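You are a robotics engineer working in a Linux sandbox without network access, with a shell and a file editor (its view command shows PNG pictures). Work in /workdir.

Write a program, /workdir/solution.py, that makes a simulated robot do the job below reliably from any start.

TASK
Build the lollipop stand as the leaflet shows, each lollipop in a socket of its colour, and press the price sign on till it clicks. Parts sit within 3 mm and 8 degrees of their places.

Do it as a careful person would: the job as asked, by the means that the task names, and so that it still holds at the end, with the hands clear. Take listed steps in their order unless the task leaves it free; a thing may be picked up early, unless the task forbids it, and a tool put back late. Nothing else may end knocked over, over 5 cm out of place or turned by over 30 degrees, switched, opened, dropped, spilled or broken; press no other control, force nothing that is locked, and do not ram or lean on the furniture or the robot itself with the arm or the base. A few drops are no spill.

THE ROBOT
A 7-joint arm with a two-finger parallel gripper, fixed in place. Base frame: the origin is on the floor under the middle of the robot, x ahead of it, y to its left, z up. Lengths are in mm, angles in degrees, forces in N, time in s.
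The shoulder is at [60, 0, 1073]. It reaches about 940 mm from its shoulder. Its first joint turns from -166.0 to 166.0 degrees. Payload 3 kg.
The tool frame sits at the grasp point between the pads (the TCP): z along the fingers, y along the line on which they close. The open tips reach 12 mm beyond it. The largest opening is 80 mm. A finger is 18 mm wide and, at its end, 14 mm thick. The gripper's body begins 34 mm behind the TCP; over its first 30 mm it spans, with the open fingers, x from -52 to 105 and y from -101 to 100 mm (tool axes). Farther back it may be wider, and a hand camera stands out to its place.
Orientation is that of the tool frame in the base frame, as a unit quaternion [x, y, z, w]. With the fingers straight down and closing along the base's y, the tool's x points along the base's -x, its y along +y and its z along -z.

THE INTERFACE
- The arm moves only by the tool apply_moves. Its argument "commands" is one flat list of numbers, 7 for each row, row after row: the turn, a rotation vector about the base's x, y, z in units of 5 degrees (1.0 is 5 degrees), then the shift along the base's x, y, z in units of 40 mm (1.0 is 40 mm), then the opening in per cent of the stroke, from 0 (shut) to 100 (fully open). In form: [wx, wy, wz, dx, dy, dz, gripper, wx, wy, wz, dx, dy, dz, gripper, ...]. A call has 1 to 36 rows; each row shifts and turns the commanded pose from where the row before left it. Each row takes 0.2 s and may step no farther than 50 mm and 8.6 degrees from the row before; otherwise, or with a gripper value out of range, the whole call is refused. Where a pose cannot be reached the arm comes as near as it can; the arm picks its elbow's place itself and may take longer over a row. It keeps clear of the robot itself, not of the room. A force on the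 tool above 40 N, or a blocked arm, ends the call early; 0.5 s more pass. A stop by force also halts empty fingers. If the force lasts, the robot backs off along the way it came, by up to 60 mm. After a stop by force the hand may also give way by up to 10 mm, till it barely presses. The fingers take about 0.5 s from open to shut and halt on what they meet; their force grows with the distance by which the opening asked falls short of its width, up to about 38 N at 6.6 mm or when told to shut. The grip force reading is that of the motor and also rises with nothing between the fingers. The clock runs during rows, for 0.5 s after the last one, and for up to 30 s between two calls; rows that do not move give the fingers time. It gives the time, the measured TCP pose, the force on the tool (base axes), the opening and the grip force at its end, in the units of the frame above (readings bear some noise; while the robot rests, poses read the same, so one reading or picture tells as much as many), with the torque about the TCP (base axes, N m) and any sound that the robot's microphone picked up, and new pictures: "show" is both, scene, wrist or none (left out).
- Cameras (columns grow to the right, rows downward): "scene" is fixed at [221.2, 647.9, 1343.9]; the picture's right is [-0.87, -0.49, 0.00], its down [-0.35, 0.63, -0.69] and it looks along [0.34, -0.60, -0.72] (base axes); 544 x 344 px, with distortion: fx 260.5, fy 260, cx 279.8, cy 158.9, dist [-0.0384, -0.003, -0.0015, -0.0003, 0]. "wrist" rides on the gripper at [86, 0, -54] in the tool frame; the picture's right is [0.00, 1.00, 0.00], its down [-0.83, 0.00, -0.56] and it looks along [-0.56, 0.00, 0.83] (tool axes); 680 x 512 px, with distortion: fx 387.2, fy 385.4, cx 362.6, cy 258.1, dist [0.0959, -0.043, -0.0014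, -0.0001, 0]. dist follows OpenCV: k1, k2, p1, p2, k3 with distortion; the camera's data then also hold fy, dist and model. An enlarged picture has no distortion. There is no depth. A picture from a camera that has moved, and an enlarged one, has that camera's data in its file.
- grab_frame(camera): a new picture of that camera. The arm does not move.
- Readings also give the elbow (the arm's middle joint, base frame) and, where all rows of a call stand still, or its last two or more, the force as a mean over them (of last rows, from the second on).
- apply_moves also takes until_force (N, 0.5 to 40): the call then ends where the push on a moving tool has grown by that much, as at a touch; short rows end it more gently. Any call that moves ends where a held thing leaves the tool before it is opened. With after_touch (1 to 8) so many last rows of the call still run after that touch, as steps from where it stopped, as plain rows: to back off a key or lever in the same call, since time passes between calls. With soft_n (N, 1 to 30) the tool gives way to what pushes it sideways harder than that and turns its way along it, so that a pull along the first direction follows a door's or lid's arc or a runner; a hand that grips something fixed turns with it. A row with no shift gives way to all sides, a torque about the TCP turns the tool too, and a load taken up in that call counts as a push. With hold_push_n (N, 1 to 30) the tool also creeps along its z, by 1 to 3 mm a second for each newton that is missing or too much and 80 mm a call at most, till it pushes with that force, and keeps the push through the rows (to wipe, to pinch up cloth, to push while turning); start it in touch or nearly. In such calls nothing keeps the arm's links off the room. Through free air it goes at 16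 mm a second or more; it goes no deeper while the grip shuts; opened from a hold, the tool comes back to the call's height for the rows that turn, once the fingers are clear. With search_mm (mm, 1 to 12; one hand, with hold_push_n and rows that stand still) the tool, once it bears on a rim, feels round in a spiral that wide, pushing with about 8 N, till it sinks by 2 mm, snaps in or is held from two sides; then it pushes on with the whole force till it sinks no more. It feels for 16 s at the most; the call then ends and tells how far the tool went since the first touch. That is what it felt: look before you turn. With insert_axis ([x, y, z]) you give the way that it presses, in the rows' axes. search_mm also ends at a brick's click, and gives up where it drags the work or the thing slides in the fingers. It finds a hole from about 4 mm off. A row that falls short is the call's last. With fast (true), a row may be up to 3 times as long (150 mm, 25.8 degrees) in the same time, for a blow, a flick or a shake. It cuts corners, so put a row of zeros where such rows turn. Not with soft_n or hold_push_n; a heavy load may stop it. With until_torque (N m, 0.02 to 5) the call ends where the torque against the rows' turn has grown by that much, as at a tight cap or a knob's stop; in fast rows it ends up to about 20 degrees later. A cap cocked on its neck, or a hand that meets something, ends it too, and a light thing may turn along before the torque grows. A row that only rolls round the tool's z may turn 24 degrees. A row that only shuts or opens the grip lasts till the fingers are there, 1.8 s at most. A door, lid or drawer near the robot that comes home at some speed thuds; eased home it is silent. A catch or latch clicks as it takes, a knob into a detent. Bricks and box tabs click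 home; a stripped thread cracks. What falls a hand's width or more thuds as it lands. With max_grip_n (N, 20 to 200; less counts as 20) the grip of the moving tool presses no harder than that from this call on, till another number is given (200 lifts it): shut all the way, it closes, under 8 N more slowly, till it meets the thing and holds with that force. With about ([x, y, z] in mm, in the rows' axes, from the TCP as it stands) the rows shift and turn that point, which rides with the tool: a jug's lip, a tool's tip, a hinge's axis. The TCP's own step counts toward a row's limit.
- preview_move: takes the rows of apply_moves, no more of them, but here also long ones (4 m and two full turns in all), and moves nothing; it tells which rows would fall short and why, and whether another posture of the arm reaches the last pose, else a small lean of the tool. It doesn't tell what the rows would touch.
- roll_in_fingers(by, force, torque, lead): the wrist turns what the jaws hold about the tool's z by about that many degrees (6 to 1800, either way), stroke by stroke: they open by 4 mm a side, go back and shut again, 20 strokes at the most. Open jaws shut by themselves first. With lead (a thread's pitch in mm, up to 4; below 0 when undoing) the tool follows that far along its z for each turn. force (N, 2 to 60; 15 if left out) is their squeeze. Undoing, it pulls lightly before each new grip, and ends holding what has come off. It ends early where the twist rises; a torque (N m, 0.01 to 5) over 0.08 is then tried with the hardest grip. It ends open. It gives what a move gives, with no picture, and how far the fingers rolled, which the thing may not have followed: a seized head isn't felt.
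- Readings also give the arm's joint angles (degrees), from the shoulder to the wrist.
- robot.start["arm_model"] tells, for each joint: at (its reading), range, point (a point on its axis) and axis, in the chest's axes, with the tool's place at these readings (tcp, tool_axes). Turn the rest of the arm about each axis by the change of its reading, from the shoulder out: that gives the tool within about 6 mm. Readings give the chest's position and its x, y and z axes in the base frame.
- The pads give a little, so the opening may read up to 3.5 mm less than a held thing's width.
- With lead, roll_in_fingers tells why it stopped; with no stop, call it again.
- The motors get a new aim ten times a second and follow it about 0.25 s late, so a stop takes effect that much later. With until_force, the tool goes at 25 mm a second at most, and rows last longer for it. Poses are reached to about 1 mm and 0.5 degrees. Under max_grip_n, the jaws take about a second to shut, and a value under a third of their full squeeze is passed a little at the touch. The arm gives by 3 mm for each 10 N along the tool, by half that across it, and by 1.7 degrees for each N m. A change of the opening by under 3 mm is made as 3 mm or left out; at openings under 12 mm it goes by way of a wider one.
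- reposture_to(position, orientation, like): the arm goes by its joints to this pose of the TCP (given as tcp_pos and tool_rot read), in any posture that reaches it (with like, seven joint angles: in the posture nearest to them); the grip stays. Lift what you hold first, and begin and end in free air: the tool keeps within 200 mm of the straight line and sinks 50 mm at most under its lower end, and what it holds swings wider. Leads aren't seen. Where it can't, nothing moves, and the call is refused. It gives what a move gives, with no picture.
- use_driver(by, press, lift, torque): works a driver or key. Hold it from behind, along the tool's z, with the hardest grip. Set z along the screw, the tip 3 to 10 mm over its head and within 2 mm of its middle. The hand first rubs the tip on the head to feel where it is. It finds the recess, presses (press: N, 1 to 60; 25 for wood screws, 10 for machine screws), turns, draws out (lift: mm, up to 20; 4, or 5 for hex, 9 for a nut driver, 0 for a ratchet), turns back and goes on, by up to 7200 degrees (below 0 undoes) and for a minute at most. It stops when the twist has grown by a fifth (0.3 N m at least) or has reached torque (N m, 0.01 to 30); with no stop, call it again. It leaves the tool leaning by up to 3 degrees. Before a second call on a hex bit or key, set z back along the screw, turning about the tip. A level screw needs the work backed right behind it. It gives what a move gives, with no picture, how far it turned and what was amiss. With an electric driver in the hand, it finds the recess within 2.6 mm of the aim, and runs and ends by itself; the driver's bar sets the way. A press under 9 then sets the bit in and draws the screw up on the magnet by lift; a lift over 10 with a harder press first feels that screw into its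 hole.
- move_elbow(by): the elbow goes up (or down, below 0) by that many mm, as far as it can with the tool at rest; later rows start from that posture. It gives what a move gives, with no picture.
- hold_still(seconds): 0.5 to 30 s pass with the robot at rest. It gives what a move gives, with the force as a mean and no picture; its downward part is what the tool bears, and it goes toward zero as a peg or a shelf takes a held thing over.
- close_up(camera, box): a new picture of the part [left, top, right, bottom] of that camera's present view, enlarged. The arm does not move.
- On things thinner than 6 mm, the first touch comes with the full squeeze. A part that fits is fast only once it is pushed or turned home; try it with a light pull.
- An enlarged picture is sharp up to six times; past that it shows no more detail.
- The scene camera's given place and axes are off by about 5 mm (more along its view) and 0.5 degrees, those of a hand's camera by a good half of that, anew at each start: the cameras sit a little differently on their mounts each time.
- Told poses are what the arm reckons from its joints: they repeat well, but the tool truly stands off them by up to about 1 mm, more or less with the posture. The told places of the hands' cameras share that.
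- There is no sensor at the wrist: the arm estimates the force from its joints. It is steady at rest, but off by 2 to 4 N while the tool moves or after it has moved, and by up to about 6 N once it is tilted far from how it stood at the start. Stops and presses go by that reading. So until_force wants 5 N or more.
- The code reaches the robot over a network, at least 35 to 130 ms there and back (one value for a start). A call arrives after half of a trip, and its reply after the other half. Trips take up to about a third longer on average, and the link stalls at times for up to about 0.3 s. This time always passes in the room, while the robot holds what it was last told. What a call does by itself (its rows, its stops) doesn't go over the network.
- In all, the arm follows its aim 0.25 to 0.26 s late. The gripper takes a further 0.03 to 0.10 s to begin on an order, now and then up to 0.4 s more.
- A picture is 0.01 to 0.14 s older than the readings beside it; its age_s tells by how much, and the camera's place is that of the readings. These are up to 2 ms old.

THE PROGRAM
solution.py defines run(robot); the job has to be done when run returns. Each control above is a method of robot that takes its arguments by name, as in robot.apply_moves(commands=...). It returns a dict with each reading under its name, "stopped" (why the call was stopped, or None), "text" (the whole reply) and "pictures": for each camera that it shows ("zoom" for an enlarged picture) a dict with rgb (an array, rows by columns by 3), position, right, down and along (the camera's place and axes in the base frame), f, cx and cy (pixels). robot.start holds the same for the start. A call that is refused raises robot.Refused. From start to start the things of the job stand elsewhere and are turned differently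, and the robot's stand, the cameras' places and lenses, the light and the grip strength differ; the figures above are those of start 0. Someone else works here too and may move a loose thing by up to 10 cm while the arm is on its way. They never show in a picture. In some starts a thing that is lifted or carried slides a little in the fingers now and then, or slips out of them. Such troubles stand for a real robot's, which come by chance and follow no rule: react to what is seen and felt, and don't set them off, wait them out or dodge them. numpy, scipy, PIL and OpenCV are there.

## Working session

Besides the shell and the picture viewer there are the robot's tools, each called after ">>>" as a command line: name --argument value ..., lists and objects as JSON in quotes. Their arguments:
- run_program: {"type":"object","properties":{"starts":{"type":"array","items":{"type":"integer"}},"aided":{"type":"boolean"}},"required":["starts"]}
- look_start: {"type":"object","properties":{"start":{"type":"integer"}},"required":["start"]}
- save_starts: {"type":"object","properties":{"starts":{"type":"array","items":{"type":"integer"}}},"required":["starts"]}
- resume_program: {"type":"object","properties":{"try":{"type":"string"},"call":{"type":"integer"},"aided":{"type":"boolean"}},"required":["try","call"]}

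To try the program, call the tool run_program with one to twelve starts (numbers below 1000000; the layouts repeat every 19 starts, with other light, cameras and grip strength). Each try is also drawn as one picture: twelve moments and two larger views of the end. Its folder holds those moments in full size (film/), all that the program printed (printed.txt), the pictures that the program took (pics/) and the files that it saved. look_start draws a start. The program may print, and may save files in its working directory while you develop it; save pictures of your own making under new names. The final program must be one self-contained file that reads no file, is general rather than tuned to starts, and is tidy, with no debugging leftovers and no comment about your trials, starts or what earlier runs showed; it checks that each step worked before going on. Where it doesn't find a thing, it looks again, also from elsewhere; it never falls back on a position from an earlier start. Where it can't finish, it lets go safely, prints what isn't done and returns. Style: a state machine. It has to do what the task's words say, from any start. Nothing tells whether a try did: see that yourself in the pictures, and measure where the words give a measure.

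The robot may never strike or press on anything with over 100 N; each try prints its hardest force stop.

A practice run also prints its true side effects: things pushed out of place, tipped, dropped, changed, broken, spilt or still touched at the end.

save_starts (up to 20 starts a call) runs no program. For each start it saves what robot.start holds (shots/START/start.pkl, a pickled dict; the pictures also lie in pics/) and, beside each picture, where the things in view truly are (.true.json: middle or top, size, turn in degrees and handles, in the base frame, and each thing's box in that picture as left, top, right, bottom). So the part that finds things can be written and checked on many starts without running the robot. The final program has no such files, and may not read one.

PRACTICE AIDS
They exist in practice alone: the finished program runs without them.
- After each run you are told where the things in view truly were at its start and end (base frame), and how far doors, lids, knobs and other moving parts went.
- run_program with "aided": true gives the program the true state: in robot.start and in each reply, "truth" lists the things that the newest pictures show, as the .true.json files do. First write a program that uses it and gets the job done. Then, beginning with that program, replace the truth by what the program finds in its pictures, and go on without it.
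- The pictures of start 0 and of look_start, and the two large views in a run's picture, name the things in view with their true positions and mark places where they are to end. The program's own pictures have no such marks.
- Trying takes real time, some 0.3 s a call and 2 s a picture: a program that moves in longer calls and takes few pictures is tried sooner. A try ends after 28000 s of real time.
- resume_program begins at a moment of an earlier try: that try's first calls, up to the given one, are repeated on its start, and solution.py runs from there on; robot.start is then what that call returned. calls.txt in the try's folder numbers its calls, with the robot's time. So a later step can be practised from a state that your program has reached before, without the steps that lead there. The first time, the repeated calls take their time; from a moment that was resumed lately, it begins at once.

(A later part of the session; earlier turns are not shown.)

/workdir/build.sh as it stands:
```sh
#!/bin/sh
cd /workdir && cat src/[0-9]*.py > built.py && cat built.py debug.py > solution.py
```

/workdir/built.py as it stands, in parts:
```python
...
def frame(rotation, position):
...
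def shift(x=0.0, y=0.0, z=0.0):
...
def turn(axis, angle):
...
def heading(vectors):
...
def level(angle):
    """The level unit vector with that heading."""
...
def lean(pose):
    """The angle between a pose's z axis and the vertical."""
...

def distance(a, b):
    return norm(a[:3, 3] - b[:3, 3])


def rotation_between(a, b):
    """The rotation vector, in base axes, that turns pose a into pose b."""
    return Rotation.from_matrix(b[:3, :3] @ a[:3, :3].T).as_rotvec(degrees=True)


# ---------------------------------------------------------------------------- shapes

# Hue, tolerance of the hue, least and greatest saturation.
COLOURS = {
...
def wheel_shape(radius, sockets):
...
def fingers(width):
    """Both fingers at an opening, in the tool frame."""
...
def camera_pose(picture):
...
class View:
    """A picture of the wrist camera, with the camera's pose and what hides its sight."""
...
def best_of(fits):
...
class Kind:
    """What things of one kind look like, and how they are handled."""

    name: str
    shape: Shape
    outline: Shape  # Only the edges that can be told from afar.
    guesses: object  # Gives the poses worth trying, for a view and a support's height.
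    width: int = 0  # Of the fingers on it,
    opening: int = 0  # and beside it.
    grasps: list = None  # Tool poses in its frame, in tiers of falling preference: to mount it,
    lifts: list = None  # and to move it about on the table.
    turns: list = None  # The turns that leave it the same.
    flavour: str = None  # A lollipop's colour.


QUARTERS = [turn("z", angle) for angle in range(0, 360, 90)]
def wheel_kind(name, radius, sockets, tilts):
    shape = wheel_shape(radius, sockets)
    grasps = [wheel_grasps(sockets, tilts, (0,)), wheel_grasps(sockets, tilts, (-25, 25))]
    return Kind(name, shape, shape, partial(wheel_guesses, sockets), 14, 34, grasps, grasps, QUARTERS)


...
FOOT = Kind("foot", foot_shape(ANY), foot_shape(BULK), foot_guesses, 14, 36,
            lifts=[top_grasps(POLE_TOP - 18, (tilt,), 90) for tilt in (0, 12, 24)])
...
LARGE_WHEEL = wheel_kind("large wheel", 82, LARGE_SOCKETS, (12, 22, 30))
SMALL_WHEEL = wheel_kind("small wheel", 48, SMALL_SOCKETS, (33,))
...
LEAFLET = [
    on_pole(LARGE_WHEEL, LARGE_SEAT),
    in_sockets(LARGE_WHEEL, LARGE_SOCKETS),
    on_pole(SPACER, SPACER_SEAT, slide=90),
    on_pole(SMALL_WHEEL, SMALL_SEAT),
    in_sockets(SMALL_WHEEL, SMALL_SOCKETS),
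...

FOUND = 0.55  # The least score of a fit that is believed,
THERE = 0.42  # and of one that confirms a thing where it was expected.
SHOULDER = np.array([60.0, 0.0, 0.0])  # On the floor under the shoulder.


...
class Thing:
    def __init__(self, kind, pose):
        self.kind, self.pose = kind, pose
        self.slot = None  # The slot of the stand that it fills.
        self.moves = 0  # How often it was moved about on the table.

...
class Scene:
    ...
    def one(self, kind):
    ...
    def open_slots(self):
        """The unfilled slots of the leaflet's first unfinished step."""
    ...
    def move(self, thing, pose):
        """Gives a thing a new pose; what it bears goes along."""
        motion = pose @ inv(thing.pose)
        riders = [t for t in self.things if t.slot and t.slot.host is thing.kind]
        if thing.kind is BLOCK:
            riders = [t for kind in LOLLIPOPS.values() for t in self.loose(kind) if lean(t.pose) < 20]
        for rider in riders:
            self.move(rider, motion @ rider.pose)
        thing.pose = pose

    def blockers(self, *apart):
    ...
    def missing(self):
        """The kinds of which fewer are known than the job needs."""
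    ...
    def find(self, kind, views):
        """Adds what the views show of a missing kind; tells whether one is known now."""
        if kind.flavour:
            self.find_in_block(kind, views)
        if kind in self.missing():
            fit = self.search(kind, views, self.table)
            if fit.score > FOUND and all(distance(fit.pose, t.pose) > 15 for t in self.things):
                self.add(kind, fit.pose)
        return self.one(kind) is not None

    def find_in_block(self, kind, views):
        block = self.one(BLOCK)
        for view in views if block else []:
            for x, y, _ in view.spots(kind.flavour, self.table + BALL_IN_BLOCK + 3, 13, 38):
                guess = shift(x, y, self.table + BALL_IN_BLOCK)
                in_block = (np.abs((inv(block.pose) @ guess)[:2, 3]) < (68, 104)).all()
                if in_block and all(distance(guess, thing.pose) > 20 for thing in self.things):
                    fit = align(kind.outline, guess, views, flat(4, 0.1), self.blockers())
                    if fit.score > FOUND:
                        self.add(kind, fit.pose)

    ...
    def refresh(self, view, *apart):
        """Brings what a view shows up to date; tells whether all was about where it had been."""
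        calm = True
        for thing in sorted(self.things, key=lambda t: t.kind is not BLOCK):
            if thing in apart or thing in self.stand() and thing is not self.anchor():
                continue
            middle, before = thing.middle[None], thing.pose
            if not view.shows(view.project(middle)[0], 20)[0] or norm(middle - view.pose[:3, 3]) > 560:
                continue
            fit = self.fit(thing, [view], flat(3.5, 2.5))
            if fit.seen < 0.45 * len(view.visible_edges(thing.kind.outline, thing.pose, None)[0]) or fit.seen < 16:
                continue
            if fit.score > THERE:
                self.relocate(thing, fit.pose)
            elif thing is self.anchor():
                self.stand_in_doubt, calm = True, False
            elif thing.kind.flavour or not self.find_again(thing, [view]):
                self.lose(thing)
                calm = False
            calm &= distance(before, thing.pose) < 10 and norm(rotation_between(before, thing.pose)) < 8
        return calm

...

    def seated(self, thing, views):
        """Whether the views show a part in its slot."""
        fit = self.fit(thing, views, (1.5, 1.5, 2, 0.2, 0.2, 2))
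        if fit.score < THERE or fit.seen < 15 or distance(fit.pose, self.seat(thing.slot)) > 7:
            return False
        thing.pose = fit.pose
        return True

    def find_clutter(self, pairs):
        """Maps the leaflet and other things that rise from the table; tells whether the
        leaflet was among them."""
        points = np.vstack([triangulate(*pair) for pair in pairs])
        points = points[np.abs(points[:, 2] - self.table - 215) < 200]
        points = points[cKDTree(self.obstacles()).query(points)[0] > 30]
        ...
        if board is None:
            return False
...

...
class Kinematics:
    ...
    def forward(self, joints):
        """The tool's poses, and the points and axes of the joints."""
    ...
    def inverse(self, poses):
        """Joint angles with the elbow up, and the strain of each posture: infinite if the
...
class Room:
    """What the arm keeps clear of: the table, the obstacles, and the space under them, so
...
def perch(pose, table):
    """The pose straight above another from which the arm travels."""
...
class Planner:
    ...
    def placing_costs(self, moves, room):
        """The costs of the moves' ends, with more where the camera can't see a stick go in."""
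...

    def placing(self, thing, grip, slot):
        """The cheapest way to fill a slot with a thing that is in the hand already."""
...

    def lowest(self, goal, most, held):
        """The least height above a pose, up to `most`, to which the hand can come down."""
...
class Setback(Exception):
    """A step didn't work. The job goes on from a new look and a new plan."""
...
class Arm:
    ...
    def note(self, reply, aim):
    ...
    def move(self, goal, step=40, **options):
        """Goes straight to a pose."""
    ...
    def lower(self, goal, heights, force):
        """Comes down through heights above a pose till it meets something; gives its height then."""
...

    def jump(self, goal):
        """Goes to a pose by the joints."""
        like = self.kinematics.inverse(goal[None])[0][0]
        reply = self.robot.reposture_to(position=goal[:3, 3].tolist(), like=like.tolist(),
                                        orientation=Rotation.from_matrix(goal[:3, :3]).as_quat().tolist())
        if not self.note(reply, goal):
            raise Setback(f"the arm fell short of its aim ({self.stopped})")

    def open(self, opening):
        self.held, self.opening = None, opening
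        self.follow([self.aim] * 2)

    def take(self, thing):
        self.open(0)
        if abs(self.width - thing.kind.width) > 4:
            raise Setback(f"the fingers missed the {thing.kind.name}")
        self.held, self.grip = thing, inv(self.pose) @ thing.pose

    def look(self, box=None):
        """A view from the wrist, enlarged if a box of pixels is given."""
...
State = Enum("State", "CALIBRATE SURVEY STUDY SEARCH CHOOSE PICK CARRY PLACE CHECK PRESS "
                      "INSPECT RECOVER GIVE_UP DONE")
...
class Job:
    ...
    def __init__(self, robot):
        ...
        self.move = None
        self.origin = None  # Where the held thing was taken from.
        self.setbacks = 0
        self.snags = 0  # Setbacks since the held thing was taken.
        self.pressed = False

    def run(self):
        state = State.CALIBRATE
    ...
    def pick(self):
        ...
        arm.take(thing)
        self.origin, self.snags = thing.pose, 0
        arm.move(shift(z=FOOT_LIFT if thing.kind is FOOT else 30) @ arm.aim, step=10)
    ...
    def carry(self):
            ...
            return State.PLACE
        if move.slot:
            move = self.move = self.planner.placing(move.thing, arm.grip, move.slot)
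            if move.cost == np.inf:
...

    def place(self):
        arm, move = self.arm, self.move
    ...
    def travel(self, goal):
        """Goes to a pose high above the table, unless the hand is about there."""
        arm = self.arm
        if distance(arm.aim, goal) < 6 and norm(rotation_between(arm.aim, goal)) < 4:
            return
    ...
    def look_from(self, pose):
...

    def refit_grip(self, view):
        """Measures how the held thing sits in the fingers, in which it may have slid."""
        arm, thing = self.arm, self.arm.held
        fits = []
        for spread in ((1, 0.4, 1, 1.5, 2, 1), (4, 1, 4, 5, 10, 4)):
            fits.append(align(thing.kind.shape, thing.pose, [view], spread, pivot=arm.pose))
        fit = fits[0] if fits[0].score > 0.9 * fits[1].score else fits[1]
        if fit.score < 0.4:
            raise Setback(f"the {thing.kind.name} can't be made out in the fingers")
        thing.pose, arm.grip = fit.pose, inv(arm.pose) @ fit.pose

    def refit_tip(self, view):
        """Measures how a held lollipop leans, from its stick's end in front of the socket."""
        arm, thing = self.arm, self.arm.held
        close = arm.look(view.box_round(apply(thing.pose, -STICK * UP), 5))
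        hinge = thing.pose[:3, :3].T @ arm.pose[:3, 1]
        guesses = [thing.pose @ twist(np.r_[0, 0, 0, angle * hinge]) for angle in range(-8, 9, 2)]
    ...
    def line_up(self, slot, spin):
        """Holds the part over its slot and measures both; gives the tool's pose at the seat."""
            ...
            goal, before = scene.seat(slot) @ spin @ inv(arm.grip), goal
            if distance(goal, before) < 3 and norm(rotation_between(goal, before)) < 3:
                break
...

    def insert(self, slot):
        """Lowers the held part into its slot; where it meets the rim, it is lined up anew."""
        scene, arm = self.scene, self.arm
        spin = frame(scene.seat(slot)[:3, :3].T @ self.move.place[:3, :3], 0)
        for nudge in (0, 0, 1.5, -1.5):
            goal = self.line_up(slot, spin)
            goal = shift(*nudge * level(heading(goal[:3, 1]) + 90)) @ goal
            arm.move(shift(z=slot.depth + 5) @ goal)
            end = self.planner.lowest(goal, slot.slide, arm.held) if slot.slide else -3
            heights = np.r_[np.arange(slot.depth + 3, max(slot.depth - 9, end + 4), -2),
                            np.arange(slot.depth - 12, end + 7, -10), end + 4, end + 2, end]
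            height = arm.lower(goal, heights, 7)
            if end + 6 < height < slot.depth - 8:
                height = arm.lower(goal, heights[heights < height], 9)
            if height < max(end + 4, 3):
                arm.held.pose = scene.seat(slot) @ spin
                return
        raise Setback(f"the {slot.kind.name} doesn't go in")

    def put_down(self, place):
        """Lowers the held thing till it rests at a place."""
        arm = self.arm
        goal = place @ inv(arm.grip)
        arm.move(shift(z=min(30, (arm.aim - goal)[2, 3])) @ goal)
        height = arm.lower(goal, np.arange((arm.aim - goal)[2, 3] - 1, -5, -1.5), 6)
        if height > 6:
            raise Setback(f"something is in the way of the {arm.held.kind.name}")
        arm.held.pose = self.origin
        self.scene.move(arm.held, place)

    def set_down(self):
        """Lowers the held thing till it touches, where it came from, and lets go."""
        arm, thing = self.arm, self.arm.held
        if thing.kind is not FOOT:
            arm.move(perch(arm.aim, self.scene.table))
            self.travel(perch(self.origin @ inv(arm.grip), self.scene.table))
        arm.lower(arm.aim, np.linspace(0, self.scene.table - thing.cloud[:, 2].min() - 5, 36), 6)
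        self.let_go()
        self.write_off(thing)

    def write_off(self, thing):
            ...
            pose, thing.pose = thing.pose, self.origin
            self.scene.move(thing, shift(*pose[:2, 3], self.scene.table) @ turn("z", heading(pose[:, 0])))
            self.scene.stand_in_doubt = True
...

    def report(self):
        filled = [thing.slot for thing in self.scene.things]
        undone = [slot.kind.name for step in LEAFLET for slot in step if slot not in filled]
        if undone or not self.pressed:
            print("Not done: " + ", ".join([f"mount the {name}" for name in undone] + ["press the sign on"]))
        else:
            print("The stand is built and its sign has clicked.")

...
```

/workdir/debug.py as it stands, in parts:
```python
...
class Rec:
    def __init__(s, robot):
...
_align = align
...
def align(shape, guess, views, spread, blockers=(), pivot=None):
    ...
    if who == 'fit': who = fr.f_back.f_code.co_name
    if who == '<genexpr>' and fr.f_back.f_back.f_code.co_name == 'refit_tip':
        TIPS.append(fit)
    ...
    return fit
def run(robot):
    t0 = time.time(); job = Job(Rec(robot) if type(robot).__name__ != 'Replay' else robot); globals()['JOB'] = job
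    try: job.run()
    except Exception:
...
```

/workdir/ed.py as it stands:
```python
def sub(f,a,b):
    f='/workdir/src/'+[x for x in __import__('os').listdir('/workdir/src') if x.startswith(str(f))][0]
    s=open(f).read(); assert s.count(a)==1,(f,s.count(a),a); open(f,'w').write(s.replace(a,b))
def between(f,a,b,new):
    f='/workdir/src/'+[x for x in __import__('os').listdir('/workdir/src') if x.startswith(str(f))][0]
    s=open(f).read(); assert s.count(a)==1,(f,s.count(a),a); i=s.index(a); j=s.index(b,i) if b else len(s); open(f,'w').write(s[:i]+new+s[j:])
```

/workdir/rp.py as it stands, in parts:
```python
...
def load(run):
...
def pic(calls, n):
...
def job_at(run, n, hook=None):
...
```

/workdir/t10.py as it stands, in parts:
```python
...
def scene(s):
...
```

View /workdir/tmp/v.png

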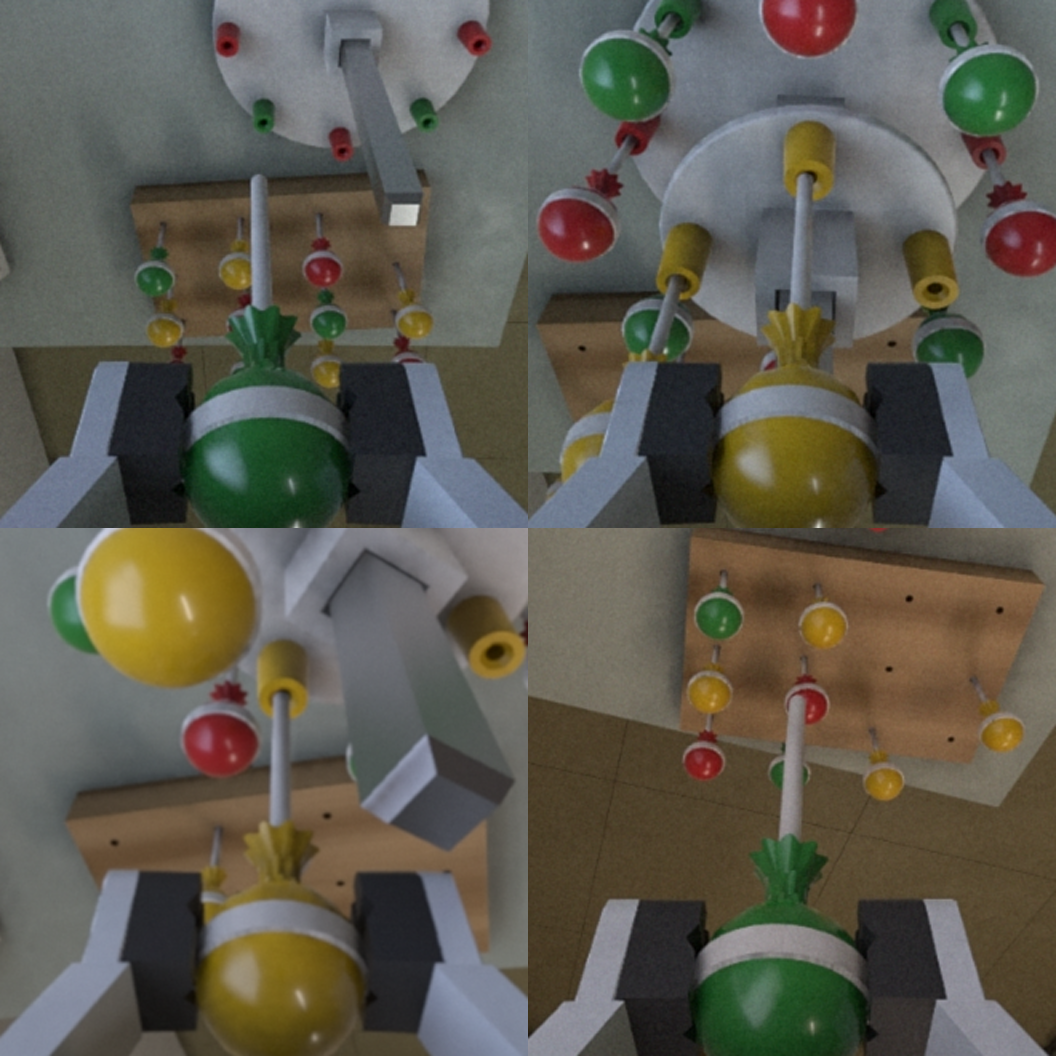

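```bash
cd /workdir && python - <<'E'
from rp import *
from scipy.spatial.transform import Rotation as R
np.set_printoptions(precision=1,suppress=True)
for run in ('017_start31','017_start29'):
    c=load(run); k=0
    for i,(n,kw,o) in enumerate(c):
        if 'refused' in o and k<3:
            k+=1
            p=[x for x in c[:i] if 'tcp_pos' in x[2]][-1][2]
            print(i,np.array(p['tcp_pos']),R.from_quat(p['tool_rot']).as_matrix()[:,2],np.array(p['joint angles']),p['ft_force'],'->',np.array(kw['position']),R.from_quat(kw['orientation']).as_matrix()[:,2],np.array(kw['like']))
E
cat > t20.py <<'E'
from rp import *
import sys
np.set_printoptions(precision=1,suppress=True,linewidth=200)
run=sys.argv[1]
log=open(sorted(glob.glob('/workdir/runs/*'+run))[-1]+'/log.txt').read().split('\n')
i=[k for k,l in enumerate(log) if l.startswith('== INSPECT')][0]
n0=int([l for l in log[:i] if l.startswith(' #')][-1].split()[0][1:])
m,J,calls=job_at(run,n0)
out=[]
for n in range(n0,len(calls)):
    if calls[n][0]=='grab_frame':
        p=pic(calls,n); pose=m.camera_pose(p)@m.inv(m.NOMINAL_MOUNT)
        v=m.View(p,pose@J.arm.mount,[(m.fingers(80),pose)])
        row=[]
        for t in J.scene.things:
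            if t.slot and t.kind.flavour:
                seat=J.scene.seat(t.slot)
                f=m._align(t.kind.outline,seat,[v],(3.5,3.5,1,.1,.1,.1),J.scene.blockers(t))
                row.append('%s%3.0f/%2d/%2.0f'%(t.kind.name[0],100*f.score,f.seen,m.distance(f.pose,seat) if f.seen else 0))
        print(n,' '.join(row))
E
for r in 017_start25 017_start29; do python t20.py $r & done; wait
```

```text
70 [ 216.1  630.3 1069. ] [-0.4 -0.1 -0.9] [63.2 29.8  8.1 76.8 18.3 90.7 52.8] [0.8, 0.4, -15.3] -> [ 512.6  582.7 1070.3] [ 0.  -0.2 -1. ] [ 55.2  58.2   0.   26.7  -9.9 105.5 -42.7]
72 [ 216.6  630.4 1069.2] [-0.4 -0.1 -0.9] [63.2 29.8  8.1 76.7 18.4 90.8 52.7] [1.5, 0.3, -15.3] -> [ 512.6  582.7 1070.3] [ 0.  -0.2 -1. ] [ 55.2  58.2   0.   26.7  -9.9 105.5 -42.7]
74 [ 216.6  630.4 1069.1] [-0.4 -0.1 -0.9] [63.2 29.9  8.1 76.7 18.3 90.8 52.7] [1.6, 0.2, -15.5] -> [ 512.6  582.7 1070.3] [ 0.  -0.2 -1. ] [ 55.2  58.2   0.   26.7  -9.9 105.5 -42.7]
354 [ 604.8  255.7 1070.4] [ 0.1 -0.4 -0.9] [ 30.   13.9   1.7 100.5 -22.8  75.2 -62.3] [0.3, 0.8, 0.5] -> [ 597.6  439.6 1070.1] [-0.6  0.8 -0.2] [  21.7   42.     0.    75.3   72.4  101.3 -120.3]
Setback in CARRY: it found no way there; nothing moved
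378 r 96/39/ 3 r 93/19/ 4 r  0/ 0/ 0 r 86/37/ 3 g 92/39/ 4 g 89/35/ 5 g 90/30/ 3 g  0/ 0/ 0 y 74/48/ 4 y 67/41/ 4 y  0/ 0/ 0 y 62/18/ 4
380 r 88/37/ 3 r 89/32/ 5 r 84/40/ 3 r  0/ 0/ 0 g 87/30/ 4 g 96/39/ 5 g  0/ 0/ 0 g 95/35/ 4 y 71/39/ 4 y  0/ 0/ 0 y 74/48/ 5 y 69/29/ 4
382 r 97/39/ 3 r  0/ 0/ 0 r 88/35/ 4 r 86/30/ 3 g 91/37/ 4 g 90/40/ 4 g  0/ 0/ 0 g  0/ 0/ 0 y 84/42/ 4 y 69/37/ 4 y 72/41/ 4 y 75/11/ 2
384 r 94/36/ 3 r 87/30/ 3 r  0/ 0/ 0 r 94/39/ 3 g 96/39/ 4 g  0/ 0/ 0 g 82/37/ 3 g  0/ 0/ 0 y 75/41/ 4 y 87/45/ 5 y  0/ 0/ 0 y 82/37/ 5
386 r 79/30/ 3 r 91/36/ 4 r 94/39/ 4 r  0/ 0/ 0 g  0/ 0/ 0 g 98/36/ 5 g  0/ 0/ 0 g 91/39/ 4 y 67/38/ 4 y  0/ 0/ 0 y 86/45/ 5 y 79/41/ 5
388 r 95/44/ 4 r 84/26/ 4 r  0/ 0/ 0 r 88/44/ 3 g 99/20/ 3 g 93/12/ 4 g 91/34/ 3 g  0/ 0/ 0 y 70/55/ 4 y 90/53/ 4 y  0/ 0/ 0 y 75/29/ 4
390 r 89/38/ 3 r 89/36/ 4 r 91/43/ 3 r  0/ 0/ 0 g  0/ 0/ 0 g 98/19/ 4 g  0/ 0/ 0 g 94/40/ 4 y 64/39/ 4 y  0/ 0/ 0 y 93/53/ 4 y 77/42/ 5
392 r  0/ 0/ 0 r  0/ 0/ 0 r 89/34/ 3 r 83/28/ 2 g 93/34/ 4 g 89/31/ 4 g 75/27/ 4 g 88/21/ 5 y 80/47/ 3 y 64/43/ 4 y 78/50/ 5 y 75/28/ 4
396 r 97/39/ 3 r  0/ 0/ 0 r 90/35/ 4 r 86/31/ 3 g 90/37/ 4 g 88/40/ 4 g  0/ 0/ 0 g  0/ 0/ 0 y 86/41/ 4 y 69/37/ 5 y 73/41/ 4 y 75/10/ 3
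398 r 95/35/ 4 r 87/25/ 3 r  0/ 0/ 0 r 92/34/ 3 g 94/37/ 3 g 25/ 8/ 3 g 81/34/ 3 g  0/ 0/ 0 y 76/39/ 4 y 81/40/ 4 y  0/ 0/ 0 y 71/36/ 4
400 r 80/29/ 3 r 92/33/ 4 r 93/38/ 4 r  0/ 0/ 0 g 68/ 6/ 4 g 99/33/ 5 g  0/ 0/ 0 g 85/36/ 4 y 68/35/ 4 y  0/ 0/ 0 y 84/42/ 5 y 72/39/ 5
402 r 98/40/ 3 r 86/27/ 3 r 99/ 8/ 4 r 88/36/ 3 g 92/39/ 4 g 91/36/ 5 g 88/31/ 3 g  0/ 0/ 0 y 80/50/ 4 y 76/40/ 4 y  0/ 0/ 0 y 71/25/ 4
415 r 89/39/ 4 r 88/37/ 3 r 96/10/ 5 r 80/28/ 4 g 95/38/ 3 g 95/22/ 4 g 92/33/ 4 g  0/ 0/ 0 y 79/45/ 4 y 83/40/ 4 y 90/ 9/ 4 y 63/21/ 2
417 r 89/37/ 4 r 87/28/ 4 r 87/37/ 5 r 97/ 7/ 4 g 87/32/ 3 g 93/38/ 4 g  0/ 0/ 0 g 76/29/ 4 y 76/43/ 4 y 75/35/ 4 y 65/44/ 4 y  0/ 0/ 0
419 r 93/37/ 4 r 83/33/ 4 r 74/34/ 5 r  0/ 0/ 0 g 95/37/ 3 g 90/39/ 4 g 75/10/ 4 g  0/ 0/ 0 y 84/43/ 3 y 72/40/ 4 y 72/30/ 4 y  0/ 0/ 0
421 r 92/35/ 4 r 91/38/ 4 r 89/12/ 4 r 88/32/ 3 g 92/39/ 3 g  0/ 0/ 0 g 89/37/ 4 g 84/13/ 3 y 98/20/ 4 y 86/43/ 4 y 97/15/ 4 y 81/40/ 3
423 r 94/32/ 4 r 98/ 8/ 5 r 91/39/ 5 r 83/34/ 4 g 87/17/ 3 g 96/37/ 4 g  0/ 0/ 0 g 92/36/ 4 y 61/39/ 4 y 93/10/ 2 y 92/37/ 4 y 90/22/ 3
425 r 90/41/ 4 r 99/11/ 3 r 98/ 7/ 4 r 90/19/ 3 g 94/20/ 3 g 90/35/ 4 g 86/39/ 4 g 93/14/ 3 y 75/54/ 4 y 92/40/ 4 y 92/14/ 4 y 69/44/ 3
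427 r 87/32/ 4 r 92/12/ 5 r 86/34/ 4 r 51/13/ 2 g 83/29/ 3 g 89/35/ 4 g  0/ 0/ 0 g 89/32/ 4 y 77/38/ 3 y 84/23/ 2 y 77/39/ 4 y  0/ 0/ 0
429 r 90/39/ 4 r 83/35/ 4 r 80/35/ 5 r  0/ 0/ 0 g 95/39/ 3 g 84/38/ 4 g  0/ 0/ 0 g  0/ 0/ 0 y 86/51/ 3 y 73/41/ 4 y 70/42/ 4 y  0/ 0/ 0
433 r 90/37/ 4 r 81/29/ 4 r 79/33/ 5 r  0/ 0/ 0 g 94/35/ 3 g 87/36/ 4 g  0/ 0/ 0 g  0/ 0/ 0 y 84/42/ 3 y 78/37/ 4 y 64/41/ 3 y  0/ 0/ 0
```

```bash
cd /workdir && ls runs | tr '\n' ' '; grep -l "left the" runs/*/log.txt runs/*/calls.txt 2>/dev/null; grep -h -B3 -A3 "left the" runs/018_start22/log.txt | cut -c1-260; for f in runs/01[0-7]*/log.txt; do awk -v f=$f '/refit_grip/{n++; s=substr($0,index($0," s0.")+2,4); split(substr($0,index($0," d ")+3),v," "); m=sqrt(v[1]^2+v[2]^2+v[3]^2); r=sqrt(v[4]^2+v[5]^2+v[6]^2); if (s>0.7 && (m>2.6||r>5)) print f, $0}' $f; done | cut -c1-150 | head -30
```

```text
002_start1 003_start2 004_start2 005_start2 006_start2 007_start2 008_start2 009_start2 010_start2 011_start0 012_start0 013_start1 013_start2 013_start3 013_start4 013_start5 013_start6 013_start7 013_start8 013_start9 014_start10 014_start11 014_start12 014_start13 014_start14 014_start15 014_start16 014_start17 014_start18 015_start21 016_start19 016_start20 016_start22 016_start23 017_start24 017_start25 017_start26 017_start27 017_start28 017_start29 017_start30 017_start31 018_start22 018_start23 018_start31 runs/018_start22/log.txt
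 #192 apply 19 t=284.4 715.8 64.2 762.6 F 1.2 1.6 0.7 w 33.9 q 2 44 4 106 15 22 -56  
 #193 apply 2 t=285.6 715.7 64.3 762.6 F 1.0 1.6 0.9 w 13.8 q 2 44 4 106 15 22 -56  
 #194 apply 4 t=287.0 715.5 64.8 792.1 F 1.2 1.0 -2.1 w 13.8 q 2 40 3 108 14 24 -54  
 #195 apply 7 t=288.3 715.5 64.2 915.5 F 0.4 0.9 -1.0 w 0.0 q 3 26 2 110 12 36 -51 stopped in row 4: the held thing left the tool; the commanded pose is now the measured one 
!! Setback the large wheel slipped out of the fingers
 #196 apply 4 t=289.7 715.3 63.6 1070.0 F -0.5 2.0 -2.2 w 0.0 q 2 14 2 102 10 55 -47  
runs/016_start20/log.txt     refit_grip green lollipop s0.75 n161 at 603.2 285.5 871.0 d -2.5 0.0 1.9 0.1 1.4 -1.4
runs/016_start20/log.txt     refit_grip spacer s0.81 n167 at 636.6 345.9 1023.7 d -3.7 0.1 0.9 -0.3 6.4 -0.3
runs/016_start20/log.txt     refit_grip spacer s0.80 n167 at 635.3 346.6 983.9 d -3.9 -0.0 0.3 -0.3 6.4 -0.6
runs/016_start22/log.txt     refit_grip red lollipop s0.73 n156 at 676.7 372.4 868.5 d -5.1 0.1 4.3 0.2 2.6 1.3
runs/016_start22/log.txt     refit_grip yellow lollipop s0.80 n163 at 597.8 336.8 1069.2 d -2.2 0.1 1.9 0.0 -0.8 -0.9
runs/017_start25/log.txt     refit_grip green lollipop s0.85 n165 at 432.0 529.3 1072.2 d 1.3 -0.2 -2.5 -1.9 0.1 0.2
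runs/017_start25/log.txt     refit_grip yellow lollipop s0.79 n150 at 381.2 550.4 1070.1 d -0.2 0.1 0.7 -1.9 -4.6 -1.7
runs/017_start26/log.txt     refit_grip green lollipop s0.79 n162 at 384.8 585.6 1072.4 d 1.7 -0.1 -2.3 -1.6 0.9 0.5
runs/017_start26/log.txt     refit_grip yellow lollipop s0.79 n149 at 331.7 586.0 1071.5 d -0.1 0.4 -0.3 -1.0 -3.2 -3.8
runs/017_start27/log.txt     refit_grip green lollipop s0.84 n165 at 580.7 317.1 1067.0 d -2.5 -0.0 1.9 1.6 -0.3 -1.5
runs/017_start28/log.txt     refit_grip red lollipop s0.87 n167 at 677.9 86.3 1070.3 d 1.5 -0.3 -2.5 -1.2 0.6 0.0
runs/017_start28/log.txt     refit_grip red lollipop s0.90 n171 at 678.0 85.9 1070.5 d 1.9 -0.3 -2.7 -1.2 1.0 -2.9
runs/017_start28/log.txt     refit_grip green lollipop s0.82 n180 at 628.8 56.8 1071.9 d 1.7 -0.1 -2.4 -1.5 0.8 -0.9
runs/017_start28/log.txt     refit_grip red lollipop s0.89 n162 at 558.0 169.5 1070.4 d 1.6 -0.3 -2.5 -0.7 -2.2 -0.9
runs/017_start28/log.txt     refit_grip yellow lollipop s0.81 n156 at 644.1 161.2 1065.6 d -3.4 -0.4 2.7 1.7 0.3 0.1
runs/017_start30/log.txt     refit_grip red lollipop s0.75 n179 at 333.9 570.9 1073.0 d 1.3 0.1 -2.9 -1.1 1.3 3.6
runs/017_start30/log.txt     refit_grip red lollipop s0.91 n162 at 423.9 452.5 870.0 d 2.4 -0.5 -1.5 -0.3 1.0 -0.2
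runs/017_start30/log.txt     refit_grip green lollipop s0.80 n157 at 372.8 446.0 1069.1 d -3.0 -0.4 0.9 2.4 -0.1 0.9
runs/017_start30/log.txt     refit_grip spacer s0.76 n164 at 379.8 515.3 1022.7 d -4.6 -0.5 0.2 -0.5 6.8 -0.2
runs/017_start30/log.txt     refit_grip yellow lollipop s0.79 n167 at 407.7 539.3 1071.7 d 0.8 -0.2 -2.5 2.9 -2.4 -0.1
runs/017_start30/log.txt     refit_grip yellow lollipop s0.81 n169 at 407.6 538.8 1072.0 d 1.4 -0.2 -2.7 3.0 -1.7 -0.9
runs/017_start31/log.txt     refit_grip large wheel s0.81 n180 at 281.0 649.9 1090.4 d 2.4 -0.0 -0.3 0.1 -32.7 0.5
runs/017_start31/log.txt     refit_grip large wheel s0.89 n238 at 279.4 647.0 959.6 d -3.6 -0.1 6.0 0.0 12.9 -0.0
```

```bash
cd /workdir && cp -r src src_v4 && python - <<'E'
from ed import *
sub(10,'''def distance(a, b):''','''def upright(pose):
    return shift(*pose[:3, 3]) @ turn("z", heading(pose[:, 0]))


def distance(a, b):''')
sub(10,'''    return Rotation.from_matrix(b[:3, :3] @ a[:3, :3].T).as_rotvec(degrees=True)
''','''    return Rotation.from_matrix(b[:3, :3] @ a[:3, :3].T).as_rotvec(degrees=True)


def close(a, b, length, angle):
    return distance(a, b) < length and norm(rotation_between(a, b)) < angle
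''')
# kinds
sub(40,'''    flavour: str = None  # A lollipop's colour.
''','''    flavour: str = None  # A lollipop's colour.
    nudges: tuple = (0, 0, 1.5, -1.5)  # Towards the camera, at each try to put it in.
''')
sub(40,'''    shape = wheel_shape(radius, sockets)
''','''    """The hub forgives a hand that is too far from the pole better than one too near."""
    shape = wheel_shape(radius, sockets)
''')
sub(40,'''partial(wheel_guesses, sockets), 14, 34, grasps, grasps, QUARTERS)''','''partial(wheel_guesses, sockets), 14, 34, grasps, grasps,
                QUARTERS, nudges=(0.9, 2.1, -0.3, 3))''')
# scene
sub(45,'''        motion = pose @ inv(thing.pose)
        if distance(thing.pose, pose) < 6 and norm(rotation_between(thing.pose, pose)) < 5:
            thing.pose = pose
''','''        motion = pose @ inv(thing.pose)
        if close(thing.pose, pose, 6, 5):
            thing.pose = upright(pose) if thing.kind is FOOT else pose
''')
sub(45,'''calm &= distance(before, thing.pose) < 10 and norm(rotation_between(before, thing.pose)) < 8''','''calm &= close(before, thing.pose, 10, 8)''')
between(45,'    def seated(self','    def find_clutter','''    def seated(self, thing, views, least=THERE):
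        """Whether the views show a part in its slot. Lollipops lean a little in theirs."""
        seat = frame(thing.pose[:3, :3], self.seat(thing.slot)[:3, 3])
        spread = (3.5, 3.5, 1, 0.1, 0.1, 0.1) if thing.kind.flavour else (1.5, 1.5, 2, 0.2, 0.2, 2)
        fit = align(thing.kind.outline, seat, views, spread, self.blockers(thing))
        if fit.score < least or fit.seen < 15 or distance(fit.pose, seat) > 8:
            return False
        thing.pose = fit.pose
        return True

''')
sub(45,'''        if kind.flavour:
            self.find_in_block(kind, views)
''','''        if self.last_loss is not None:
            self.find_on_stand(kind, views)
        if kind.flavour:
            self.find_in_block(kind, views)
''')
sub(45,'''    def find_in_block(self''','''    def find_on_stand(self, kind, views):
        """A part that was lost on its way in may have dropped into its slot."""
        for slot, spin in itertools.product(self.open_slots(), QUARTERS[:2]):
            if slot.kind is kind and kind in self.missing():
                thing = Thing(kind, self.seat(slot) @ spin, slot)
                if self.seated(thing, views, SURE):
                    self.things.append(thing)

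    def find_in_block(self''')
sub(45,'''    def __init__(self, kind, pose):
        self.kind, self.pose = kind, pose
        self.slot = None  # The slot of the stand that it fills.''','''    def __init__(self, kind, pose, slot=None):
        self.kind, self.pose = kind, pose
        self.slot = slot  # The slot of the stand that it fills.''')
sub(45,'''FOUND = 0.55  # The least score of a fit that is believed,
THERE = 0.42  # and of one that confirms a thing where it was expected.
''','''FOUND = 0.55  # The least score of a fit that is believed,
THERE = 0.42  # of one that confirms a thing where it was expected,
SURE = 0.66  # and of one that needs no second opinion.
''')
# arm
between(55,'    def jump(self','    def open(self','''    def jump(self, goal):
        """Goes to a pose by the joints; in two legs if the arm finds no way in one."""
        joints = self.kinematics.inverse(goal[None])[0]
        try:
            self.reposture(goal, joints[0])
        except self.robot.Refused:
            halfway = self.kinematics.forward((self.joints + joints) / 2)[0][0]
            halfway[2, 3] = max(self.pose[2, 3], goal[2, 3]) + 20
            self.reposture(halfway, (self.joints + joints[0]) / 2)
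            self.reposture(goal, joints[0])

    def reposture(self, goal, joints):
        orientation = Rotation.from_matrix(goal[:3, :3]).as_quat()
        reply = self.robot.reposture_to(position=goal[:3, 3].tolist(),
                                        orientation=orientation.tolist(), like=joints.tolist())
        if not self.note(reply, goal):
            raise Setback(f"the arm fell short of its aim ({self.stopped})")

''')
# job
sub(60,'''        self.origin = None  # Where the held thing was taken from.
''','''        self.origin = None  # Where the held thing was taken from,
        self.taken_at = None  # and where the tool was then.
''')
sub(60,'''        self.pressed = False

''','''        self.misses = 0  # Tries to put a part in since one last went in.
        self.pressed = False

''')
sub(60,'''self.origin, self.snags = thing.pose, 0''','''self.origin, self.taken_at, self.snags = thing.pose, goal, 0''')
between(60,'        if move.slot:\n            move = self.move = self.planner.placing','    def place(self','''        move = self.move = self.planner.placing(move, arm.grip)
        if move.cost == np.inf:
            raise Setback(f"the place for the {move.thing.kind.name} is out of reach")
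        view, grip = self.look_from(perch(move.place @ move.grasp, scene.table)), arm.grip
        self.refit_grip(view)
        scene.refresh(view, arm.held)
        if scene.stand_in_doubt:
            return State.STUDY
        return State.PLACE if close(grip, arm.grip, 6, 7) else State.CARRY

''')
between(50,'    def placing(self','    def lowest(self','''    def placing(self, move, grip):
        """The cheapest way to end a move with the thing sitting in the hand as it does."""
        places = self.places(move.slot) if move.slot else [move.place]
        moves = [move._replace(grasp=inv(grip), place=place) for place in places]
        costs = self.placing_costs(moves, Room(self.scene, move.thing))
        return moves[costs.argmin()]._replace(cost=costs.min())

''')
sub(60,'''        if distance(arm.aim, goal) < 6 and norm(rotation_between(arm.aim, goal)) < 4:''','''        if close(arm.aim, goal, 6, 4):''')
sub(60,'''            if distance(goal, before) < 3 and norm(rotation_between(goal, before)) < 3:''','''            if close(goal, before, 3, 3):''')
between(60,'    def refit_grip(self','    def refit_tip(self','''    def refit_grip(self, view):
        """Measures how the held thing sits in the fingers, in which it may have slid or swung."""
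        def fit_from(swing, spread):
            guess = arm.pose @ turn("y", swing) @ arm.grip
            return align(thing.kind.shape, guess, [view], spread, pivot=arm.pose)

        arm, thing = self.arm, self.arm.held
        fit = fit_from(0, (1, 0.4, 1, 1.5, 2, 1))
        swings = (0,) if fit.score > SURE else range(-30, 31, 6)
        rival = best_of(fit_from(swing, (4, 1, 4, 5, 6, 4)) for swing in swings)
        fit = fit if fit.score > 0.9 * rival.score else rival
        if fit.score < THERE:
            raise Setback(f"the {thing.kind.name} can't be made out in the fingers")
        thing.pose, arm.grip = fit.pose, inv(arm.pose) @ fit.pose

''')
between(60,'    def insert(self','    def put_down(self','''    def insert(self, slot):
        """Puts the held part into its slot; where it meets the rim, it is lined up anew."""
        scene, arm, nudges = self.scene, self.arm, slot.kind.nudges
        spin = frame(scene.seat(slot)[:3, :3].T @ self.move.place[:3, :3], 0)
        for _ in range(3):
            goal = self.line_up(slot, spin)
            to_camera = level(heading((goal @ arm.mount - scene.seat(slot))[:, 3]))
            goal = shift(*nudges[self.misses % len(nudges)] * to_camera) @ goal
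            self.misses += 1
            if self.enter(slot, goal) and self.sink(slot, goal):
                arm.held.pose, self.misses = scene.seat(slot) @ spin, 0
                return
        raise Setback(f"the {slot.kind.name} doesn't go in")

    def enter(self, slot, goal):
        """Lowers the held part a little way in; tells whether it went. A wheel that meets
        the pole's top hardly resists: it swings up between the fingers."""
        arm = self.arm
        arm.move(shift(z=slot.depth + 5) @ goal)
        if arm.lower(goal, slot.depth + np.arange(3, -10, -2), 7) > slot.depth - 6:
            return False
        if slot.kind in (LARGE_WHEEL, SMALL_WHEEL):
            self.refit_grip(arm.look())
            if lean(arm.held.pose) > 2:
                raise Setback(f"the {slot.kind.name} has tipped on the pole's top")
        return True

    def sink(self, slot, goal):
        """Lowers the part the rest of the way, yielding sideways where it binds; tells whether
        it can be let go. One that is far down the pole is never pulled back up."""
        arm = self.arm
        end = self.planner.lowest(goal, slot.slide, arm.held) if slot.slide else -3
        heights = np.r_[np.arange(slot.depth - 12, end + 7, -10), end + 4, end + 2, end]
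        height = (arm.aim - goal)[2, 3]
        for force in (7, 7, 9, 9):
            if height < max(end + 4, 3):
                return True
            height = arm.lower(goal, heights[heights < height], force)
            goal = shift(z=-height) @ arm.pose
        return height < max(end + 4, 3, slot.depth - 25)

''')
sub(60,'''            self.travel(perch(self.origin @ inv(arm.grip), self.scene.table))''','''            self.travel(perch(self.taken_at, self.scene.table))''')
sub(60,'''            self.scene.move(thing, shift(*pose[:2, 3], self.scene.table) @ turn("z", heading(pose[:, 0])))''','''            self.scene.move(thing, shift(z=self.scene.table - pose[2, 3]) @ upright(pose))''')
between(60,'    def report(self','\n\ndef run(robot)','''    def report(self):
        filled = [thing.slot for thing in self.scene.things]
        slots = [slot for step in LEAFLET for slot in step if slot not in filled]
        undone = [f"mount a {slot.kind.name}" for slot in slots]
        undone += [] if self.pressed else ["press the sign on"]
        print("Not done: " + ", ".join(undone) if undone else "The stand is built; its sign clicked.")
''')
E
sed -i "s/if who == '<genexpr>' and fr.f_back.f_back.f_code.co_name == 'refit_tip':/if who == 'fit_from': who = 'refit_grip'\n    if who == '<genexpr>' and fr.f_back.f_back.f_code.co_name == 'refit_tip':/" debug.py
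./build.sh && python -c "import solution" && grep -n "placing(" -r src t13.py; rm -f log.txt; cat t13.py | head -50
```

```text
src/50_plan.py:211:    def placing(self, move, grip):
src/60_job.py:166:        move = self.move = self.planner.placing(move, arm.grip)
from t11 import *
def sim(sc,verbose=True):
    pl=Planner(kin,sc); line=''; t0=time.time(); parked=[]
    while sc.open_slots():
        m=pl.next_move()
        if m is None: line+=' STUCK:'+sc.open_slots()[0].kind.name; break
        t=m.thing; line+=f' {t.kind.name[:2]}{m.cost:.0f}'+(f'({180-lean(m.place@m.grasp):.0f})' if lean(m.place@m.grasp)<177 else '')
        if m.slot: t.slot=m.slot; t.pose=shift(z=-m.slot.slide)@m.place
        else:
            line+=f'[->{span(m.place[:3,3]):.0f} d{distance(m.place,t.pose):.0f} r{norm(rotation_between(t.pose,m.place)):.0f}]'; t.moves+=1; sc.move(t,m.place); parked.append((t.cloud,(255,0,255)))
    return line+' %.0fs'%(time.time()-t0),parked
if __name__=='__main__':
  for s in map(int,sys.argv[1:]):
    sc=scene(s); sp=span(sc.one(FOOT).pose[:3,3]); line,parked=sim(sc); print(s,round(sp),line,flush=True)
    np.save(f'tmp/map{s}.npy',draw(scene(s),str(s),parked))
```

```bash
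cd /workdir && python - <<'E'
from ed import *
sub(60,'''            self.misses += 1
            if self.enter(slot, goal) and self.sink(slot, goal):''','''            end = self.planner.lowest(goal, slot.slide, arm.held) if slot.slide else -3
            self.misses += 1
            if self.enter(slot, goal, max(slot.depth - 9, end)) and self.sink(slot, goal, end):''')
sub(60,'def enter(self, slot, goal):','def enter(self, slot, goal, end):')
sub(60,'''        if arm.lower(goal, slot.depth + np.arange(3, -10, -2), 7) > slot.depth - 6:''','''        if arm.lower(goal, np.linspace(slot.depth + 3, end, 7), 7) > end + 3:''')
sub(60,'def sink(self, slot, goal):','def sink(self, slot, goal, end):')
sub(60,'''        end = self.planner.lowest(goal, slot.slide, arm.held) if slot.slide else -3
        heights = np.r_[''','''        heights = np.r_[''')
E
./build.sh; grep -A14 "refit_grip price sign" runs/017_start25/log.txt | tail -42 | cut -c1-170
```

```text
    refresh small wheel s0.82 n153 at 756.1 521.2 740.0 d -2.9 -0.5 -0.3 0.0 -0.0 0.2
== CHOOSE cpu 28 
== PICK cpu 28 ('foot', 'cost 0.1', 'table')
 #80 repos 0 t=154.2 357.1 641.7 1069.8 F 1.4 0.9 2.3 w 50.0 q 64 30 2 77 -1 74 -20  
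 #81 grab_frame
    refresh large wheel s0.79 n260 at 358.1 641.0 762.2 d 0.4 -0.6 -0.5 0.1 0.0 -0.0
--
    refit_grip price sign s0.86 n165 at 384.1 588.0 1053.4 d -0.3 -0.2 -0.8 -0.2 -0.1 0.0
    refit_grip price sign s0.86 n165 at 384.1 588.0 1053.4 d -0.3 -0.2 -0.8 -0.2 -0.1 0.1
== PLACE cpu 64 
 #388 apply 2 t=570.1 383.7 584.5 1001.8 F 1.2 0.2 2.7 w 32.1 q 57 16 1 120 132 35 -147  
 #389 grab_frame
    refit_grip price sign s0.86 n166 at 383.9 588.8 984.5 d -0.0 -0.0 0.0 -0.0 -0.0 0.0
    refit_grip price sign s0.86 n166 at 383.9 588.8 984.5 d -0.0 -0.0 0.0 -0.0 -0.0 0.0
    refit foot s0.94 n52 at 384.1 588.0 740.0 d -0.0 0.1 -0.8 0.0 -0.0 0.0
 #390 apply 1 t=571.9 383.4 584.3 967.8 F 1.7 0.8 0.6 w 32.1 q 57 19 1 120 135 38 -151  
 #391 apply 9 t=573.9 383.1 584.6 957.9 F 1.8 -1.9 1.8 w 32.1 q 57 20 1 120 136 38 -152 stopped in row 7: the force on the tool changed by as much as was asked; the comma
 #392 apply 2 t=574.9 383.0 583.9 1002.8 F 0.9 0.6 0.7 w 32.1 q 57 15 1 120 132 35 -147  
 #393 grab_frame
    refit_grip price sign s0.87 n166 at 383.6 588.0 985.3 d -0.0 0.0 0.0 0.0 0.0 -0.0
    refit_grip price sign s0.87 n166 at 383.6 588.0 985.3 d -0.0 0.0 0.0 0.0 0.0 -0.0
    refit foot s0.89 n52 at 384.4 587.6 740.0 d 0.3 -0.4 -0.0 0.0 0.0 0.0
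 #394 apply 1 t=575.9 384.8 583.0 967.8 F 1.1 -0.1 2.1 w 32.1 q 56 19 1 120 134 39 -151  
 #395 apply 9 t=578.0 383.6 583.2 956.8 F 0.5 -0.6 0.6 w 32.1 q 56 20 1 120 135 40 -152 stopped in row 8: the force on the tool changed by as much as was asked; the comma
 #396 apply 2 t=579.0 384.0 584.1 1002.2 F 0.4 -2.2 1.6 w 32.1 q 56 16 2 120 132 35 -148  
 #397 grab_frame
    refit_grip price sign s0.87 n165 at 384.3 588.2 984.6 d 0.0 -0.0 -0.1 0.1 0.1 -0.0
    refit_grip price sign s0.87 n165 at 384.3 588.2 984.6 d 0.0 -0.0 -0.1 0.1 0.1 -0.0
    refit foot s0.95 n50 at 384.0 587.5 739.5 d -0.4 -0.1 -0.5 0.0 -0.0 -0.0
 #398 apply 1 t=579.9 384.1 582.0 968.1 F 1.7 -0.7 0.3 w 32.1 q 56 19 1 121 135 38 -152  
 #399 apply 9 t=582.3 383.8 582.5 947.2 F 0.6 2.8 2.5 w 32.1 q 56 21 1 120 136 40 -154  
 #400 apply 2 t=583.5 383.9 582.0 946.7 F 1.0 0.3 3.2 w 50.0 q 56 21 1 120 136 39 -154  
 #401 apply 4 t=584.8 379.8 539.4 960.9 F 0.6 0.3 0.6 w 50.0 q 54 15 0 128 134 41 -153  
 #402 apply 3 t=586.0 379.8 539.3 986.6 F 0.5 0.0 1.1 w 50.0 q 54 12 1 128 132 39 -150  
 #403 apply 3 t=587.1 380.3 539.3 1070.5 F 0.1 -0.9 0.6 w 50.0 q 54 3 2 128 123 33 -138  
== CHECK cpu 64 
 #404 repos 0 t=591.3 393.9 606.4 1070.2 F 0.0 0.0 -0.8 w 50.0 q 61 26 0 82 -0 72 0  
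 #405 grab_frame
    refresh large wheel s0.74 n39 at 384.9 588.2 761.5 d 0.1 0.5 -0.1 0.0 0.0 -0.0
    seated price sign s0.70 n414 at 384.2 588.7 923.7 d 0.4 0.9 -1.8 -0.2 -0.0 1.0
== CHOOSE cpu 65 
== PRESS cpu 65 
```

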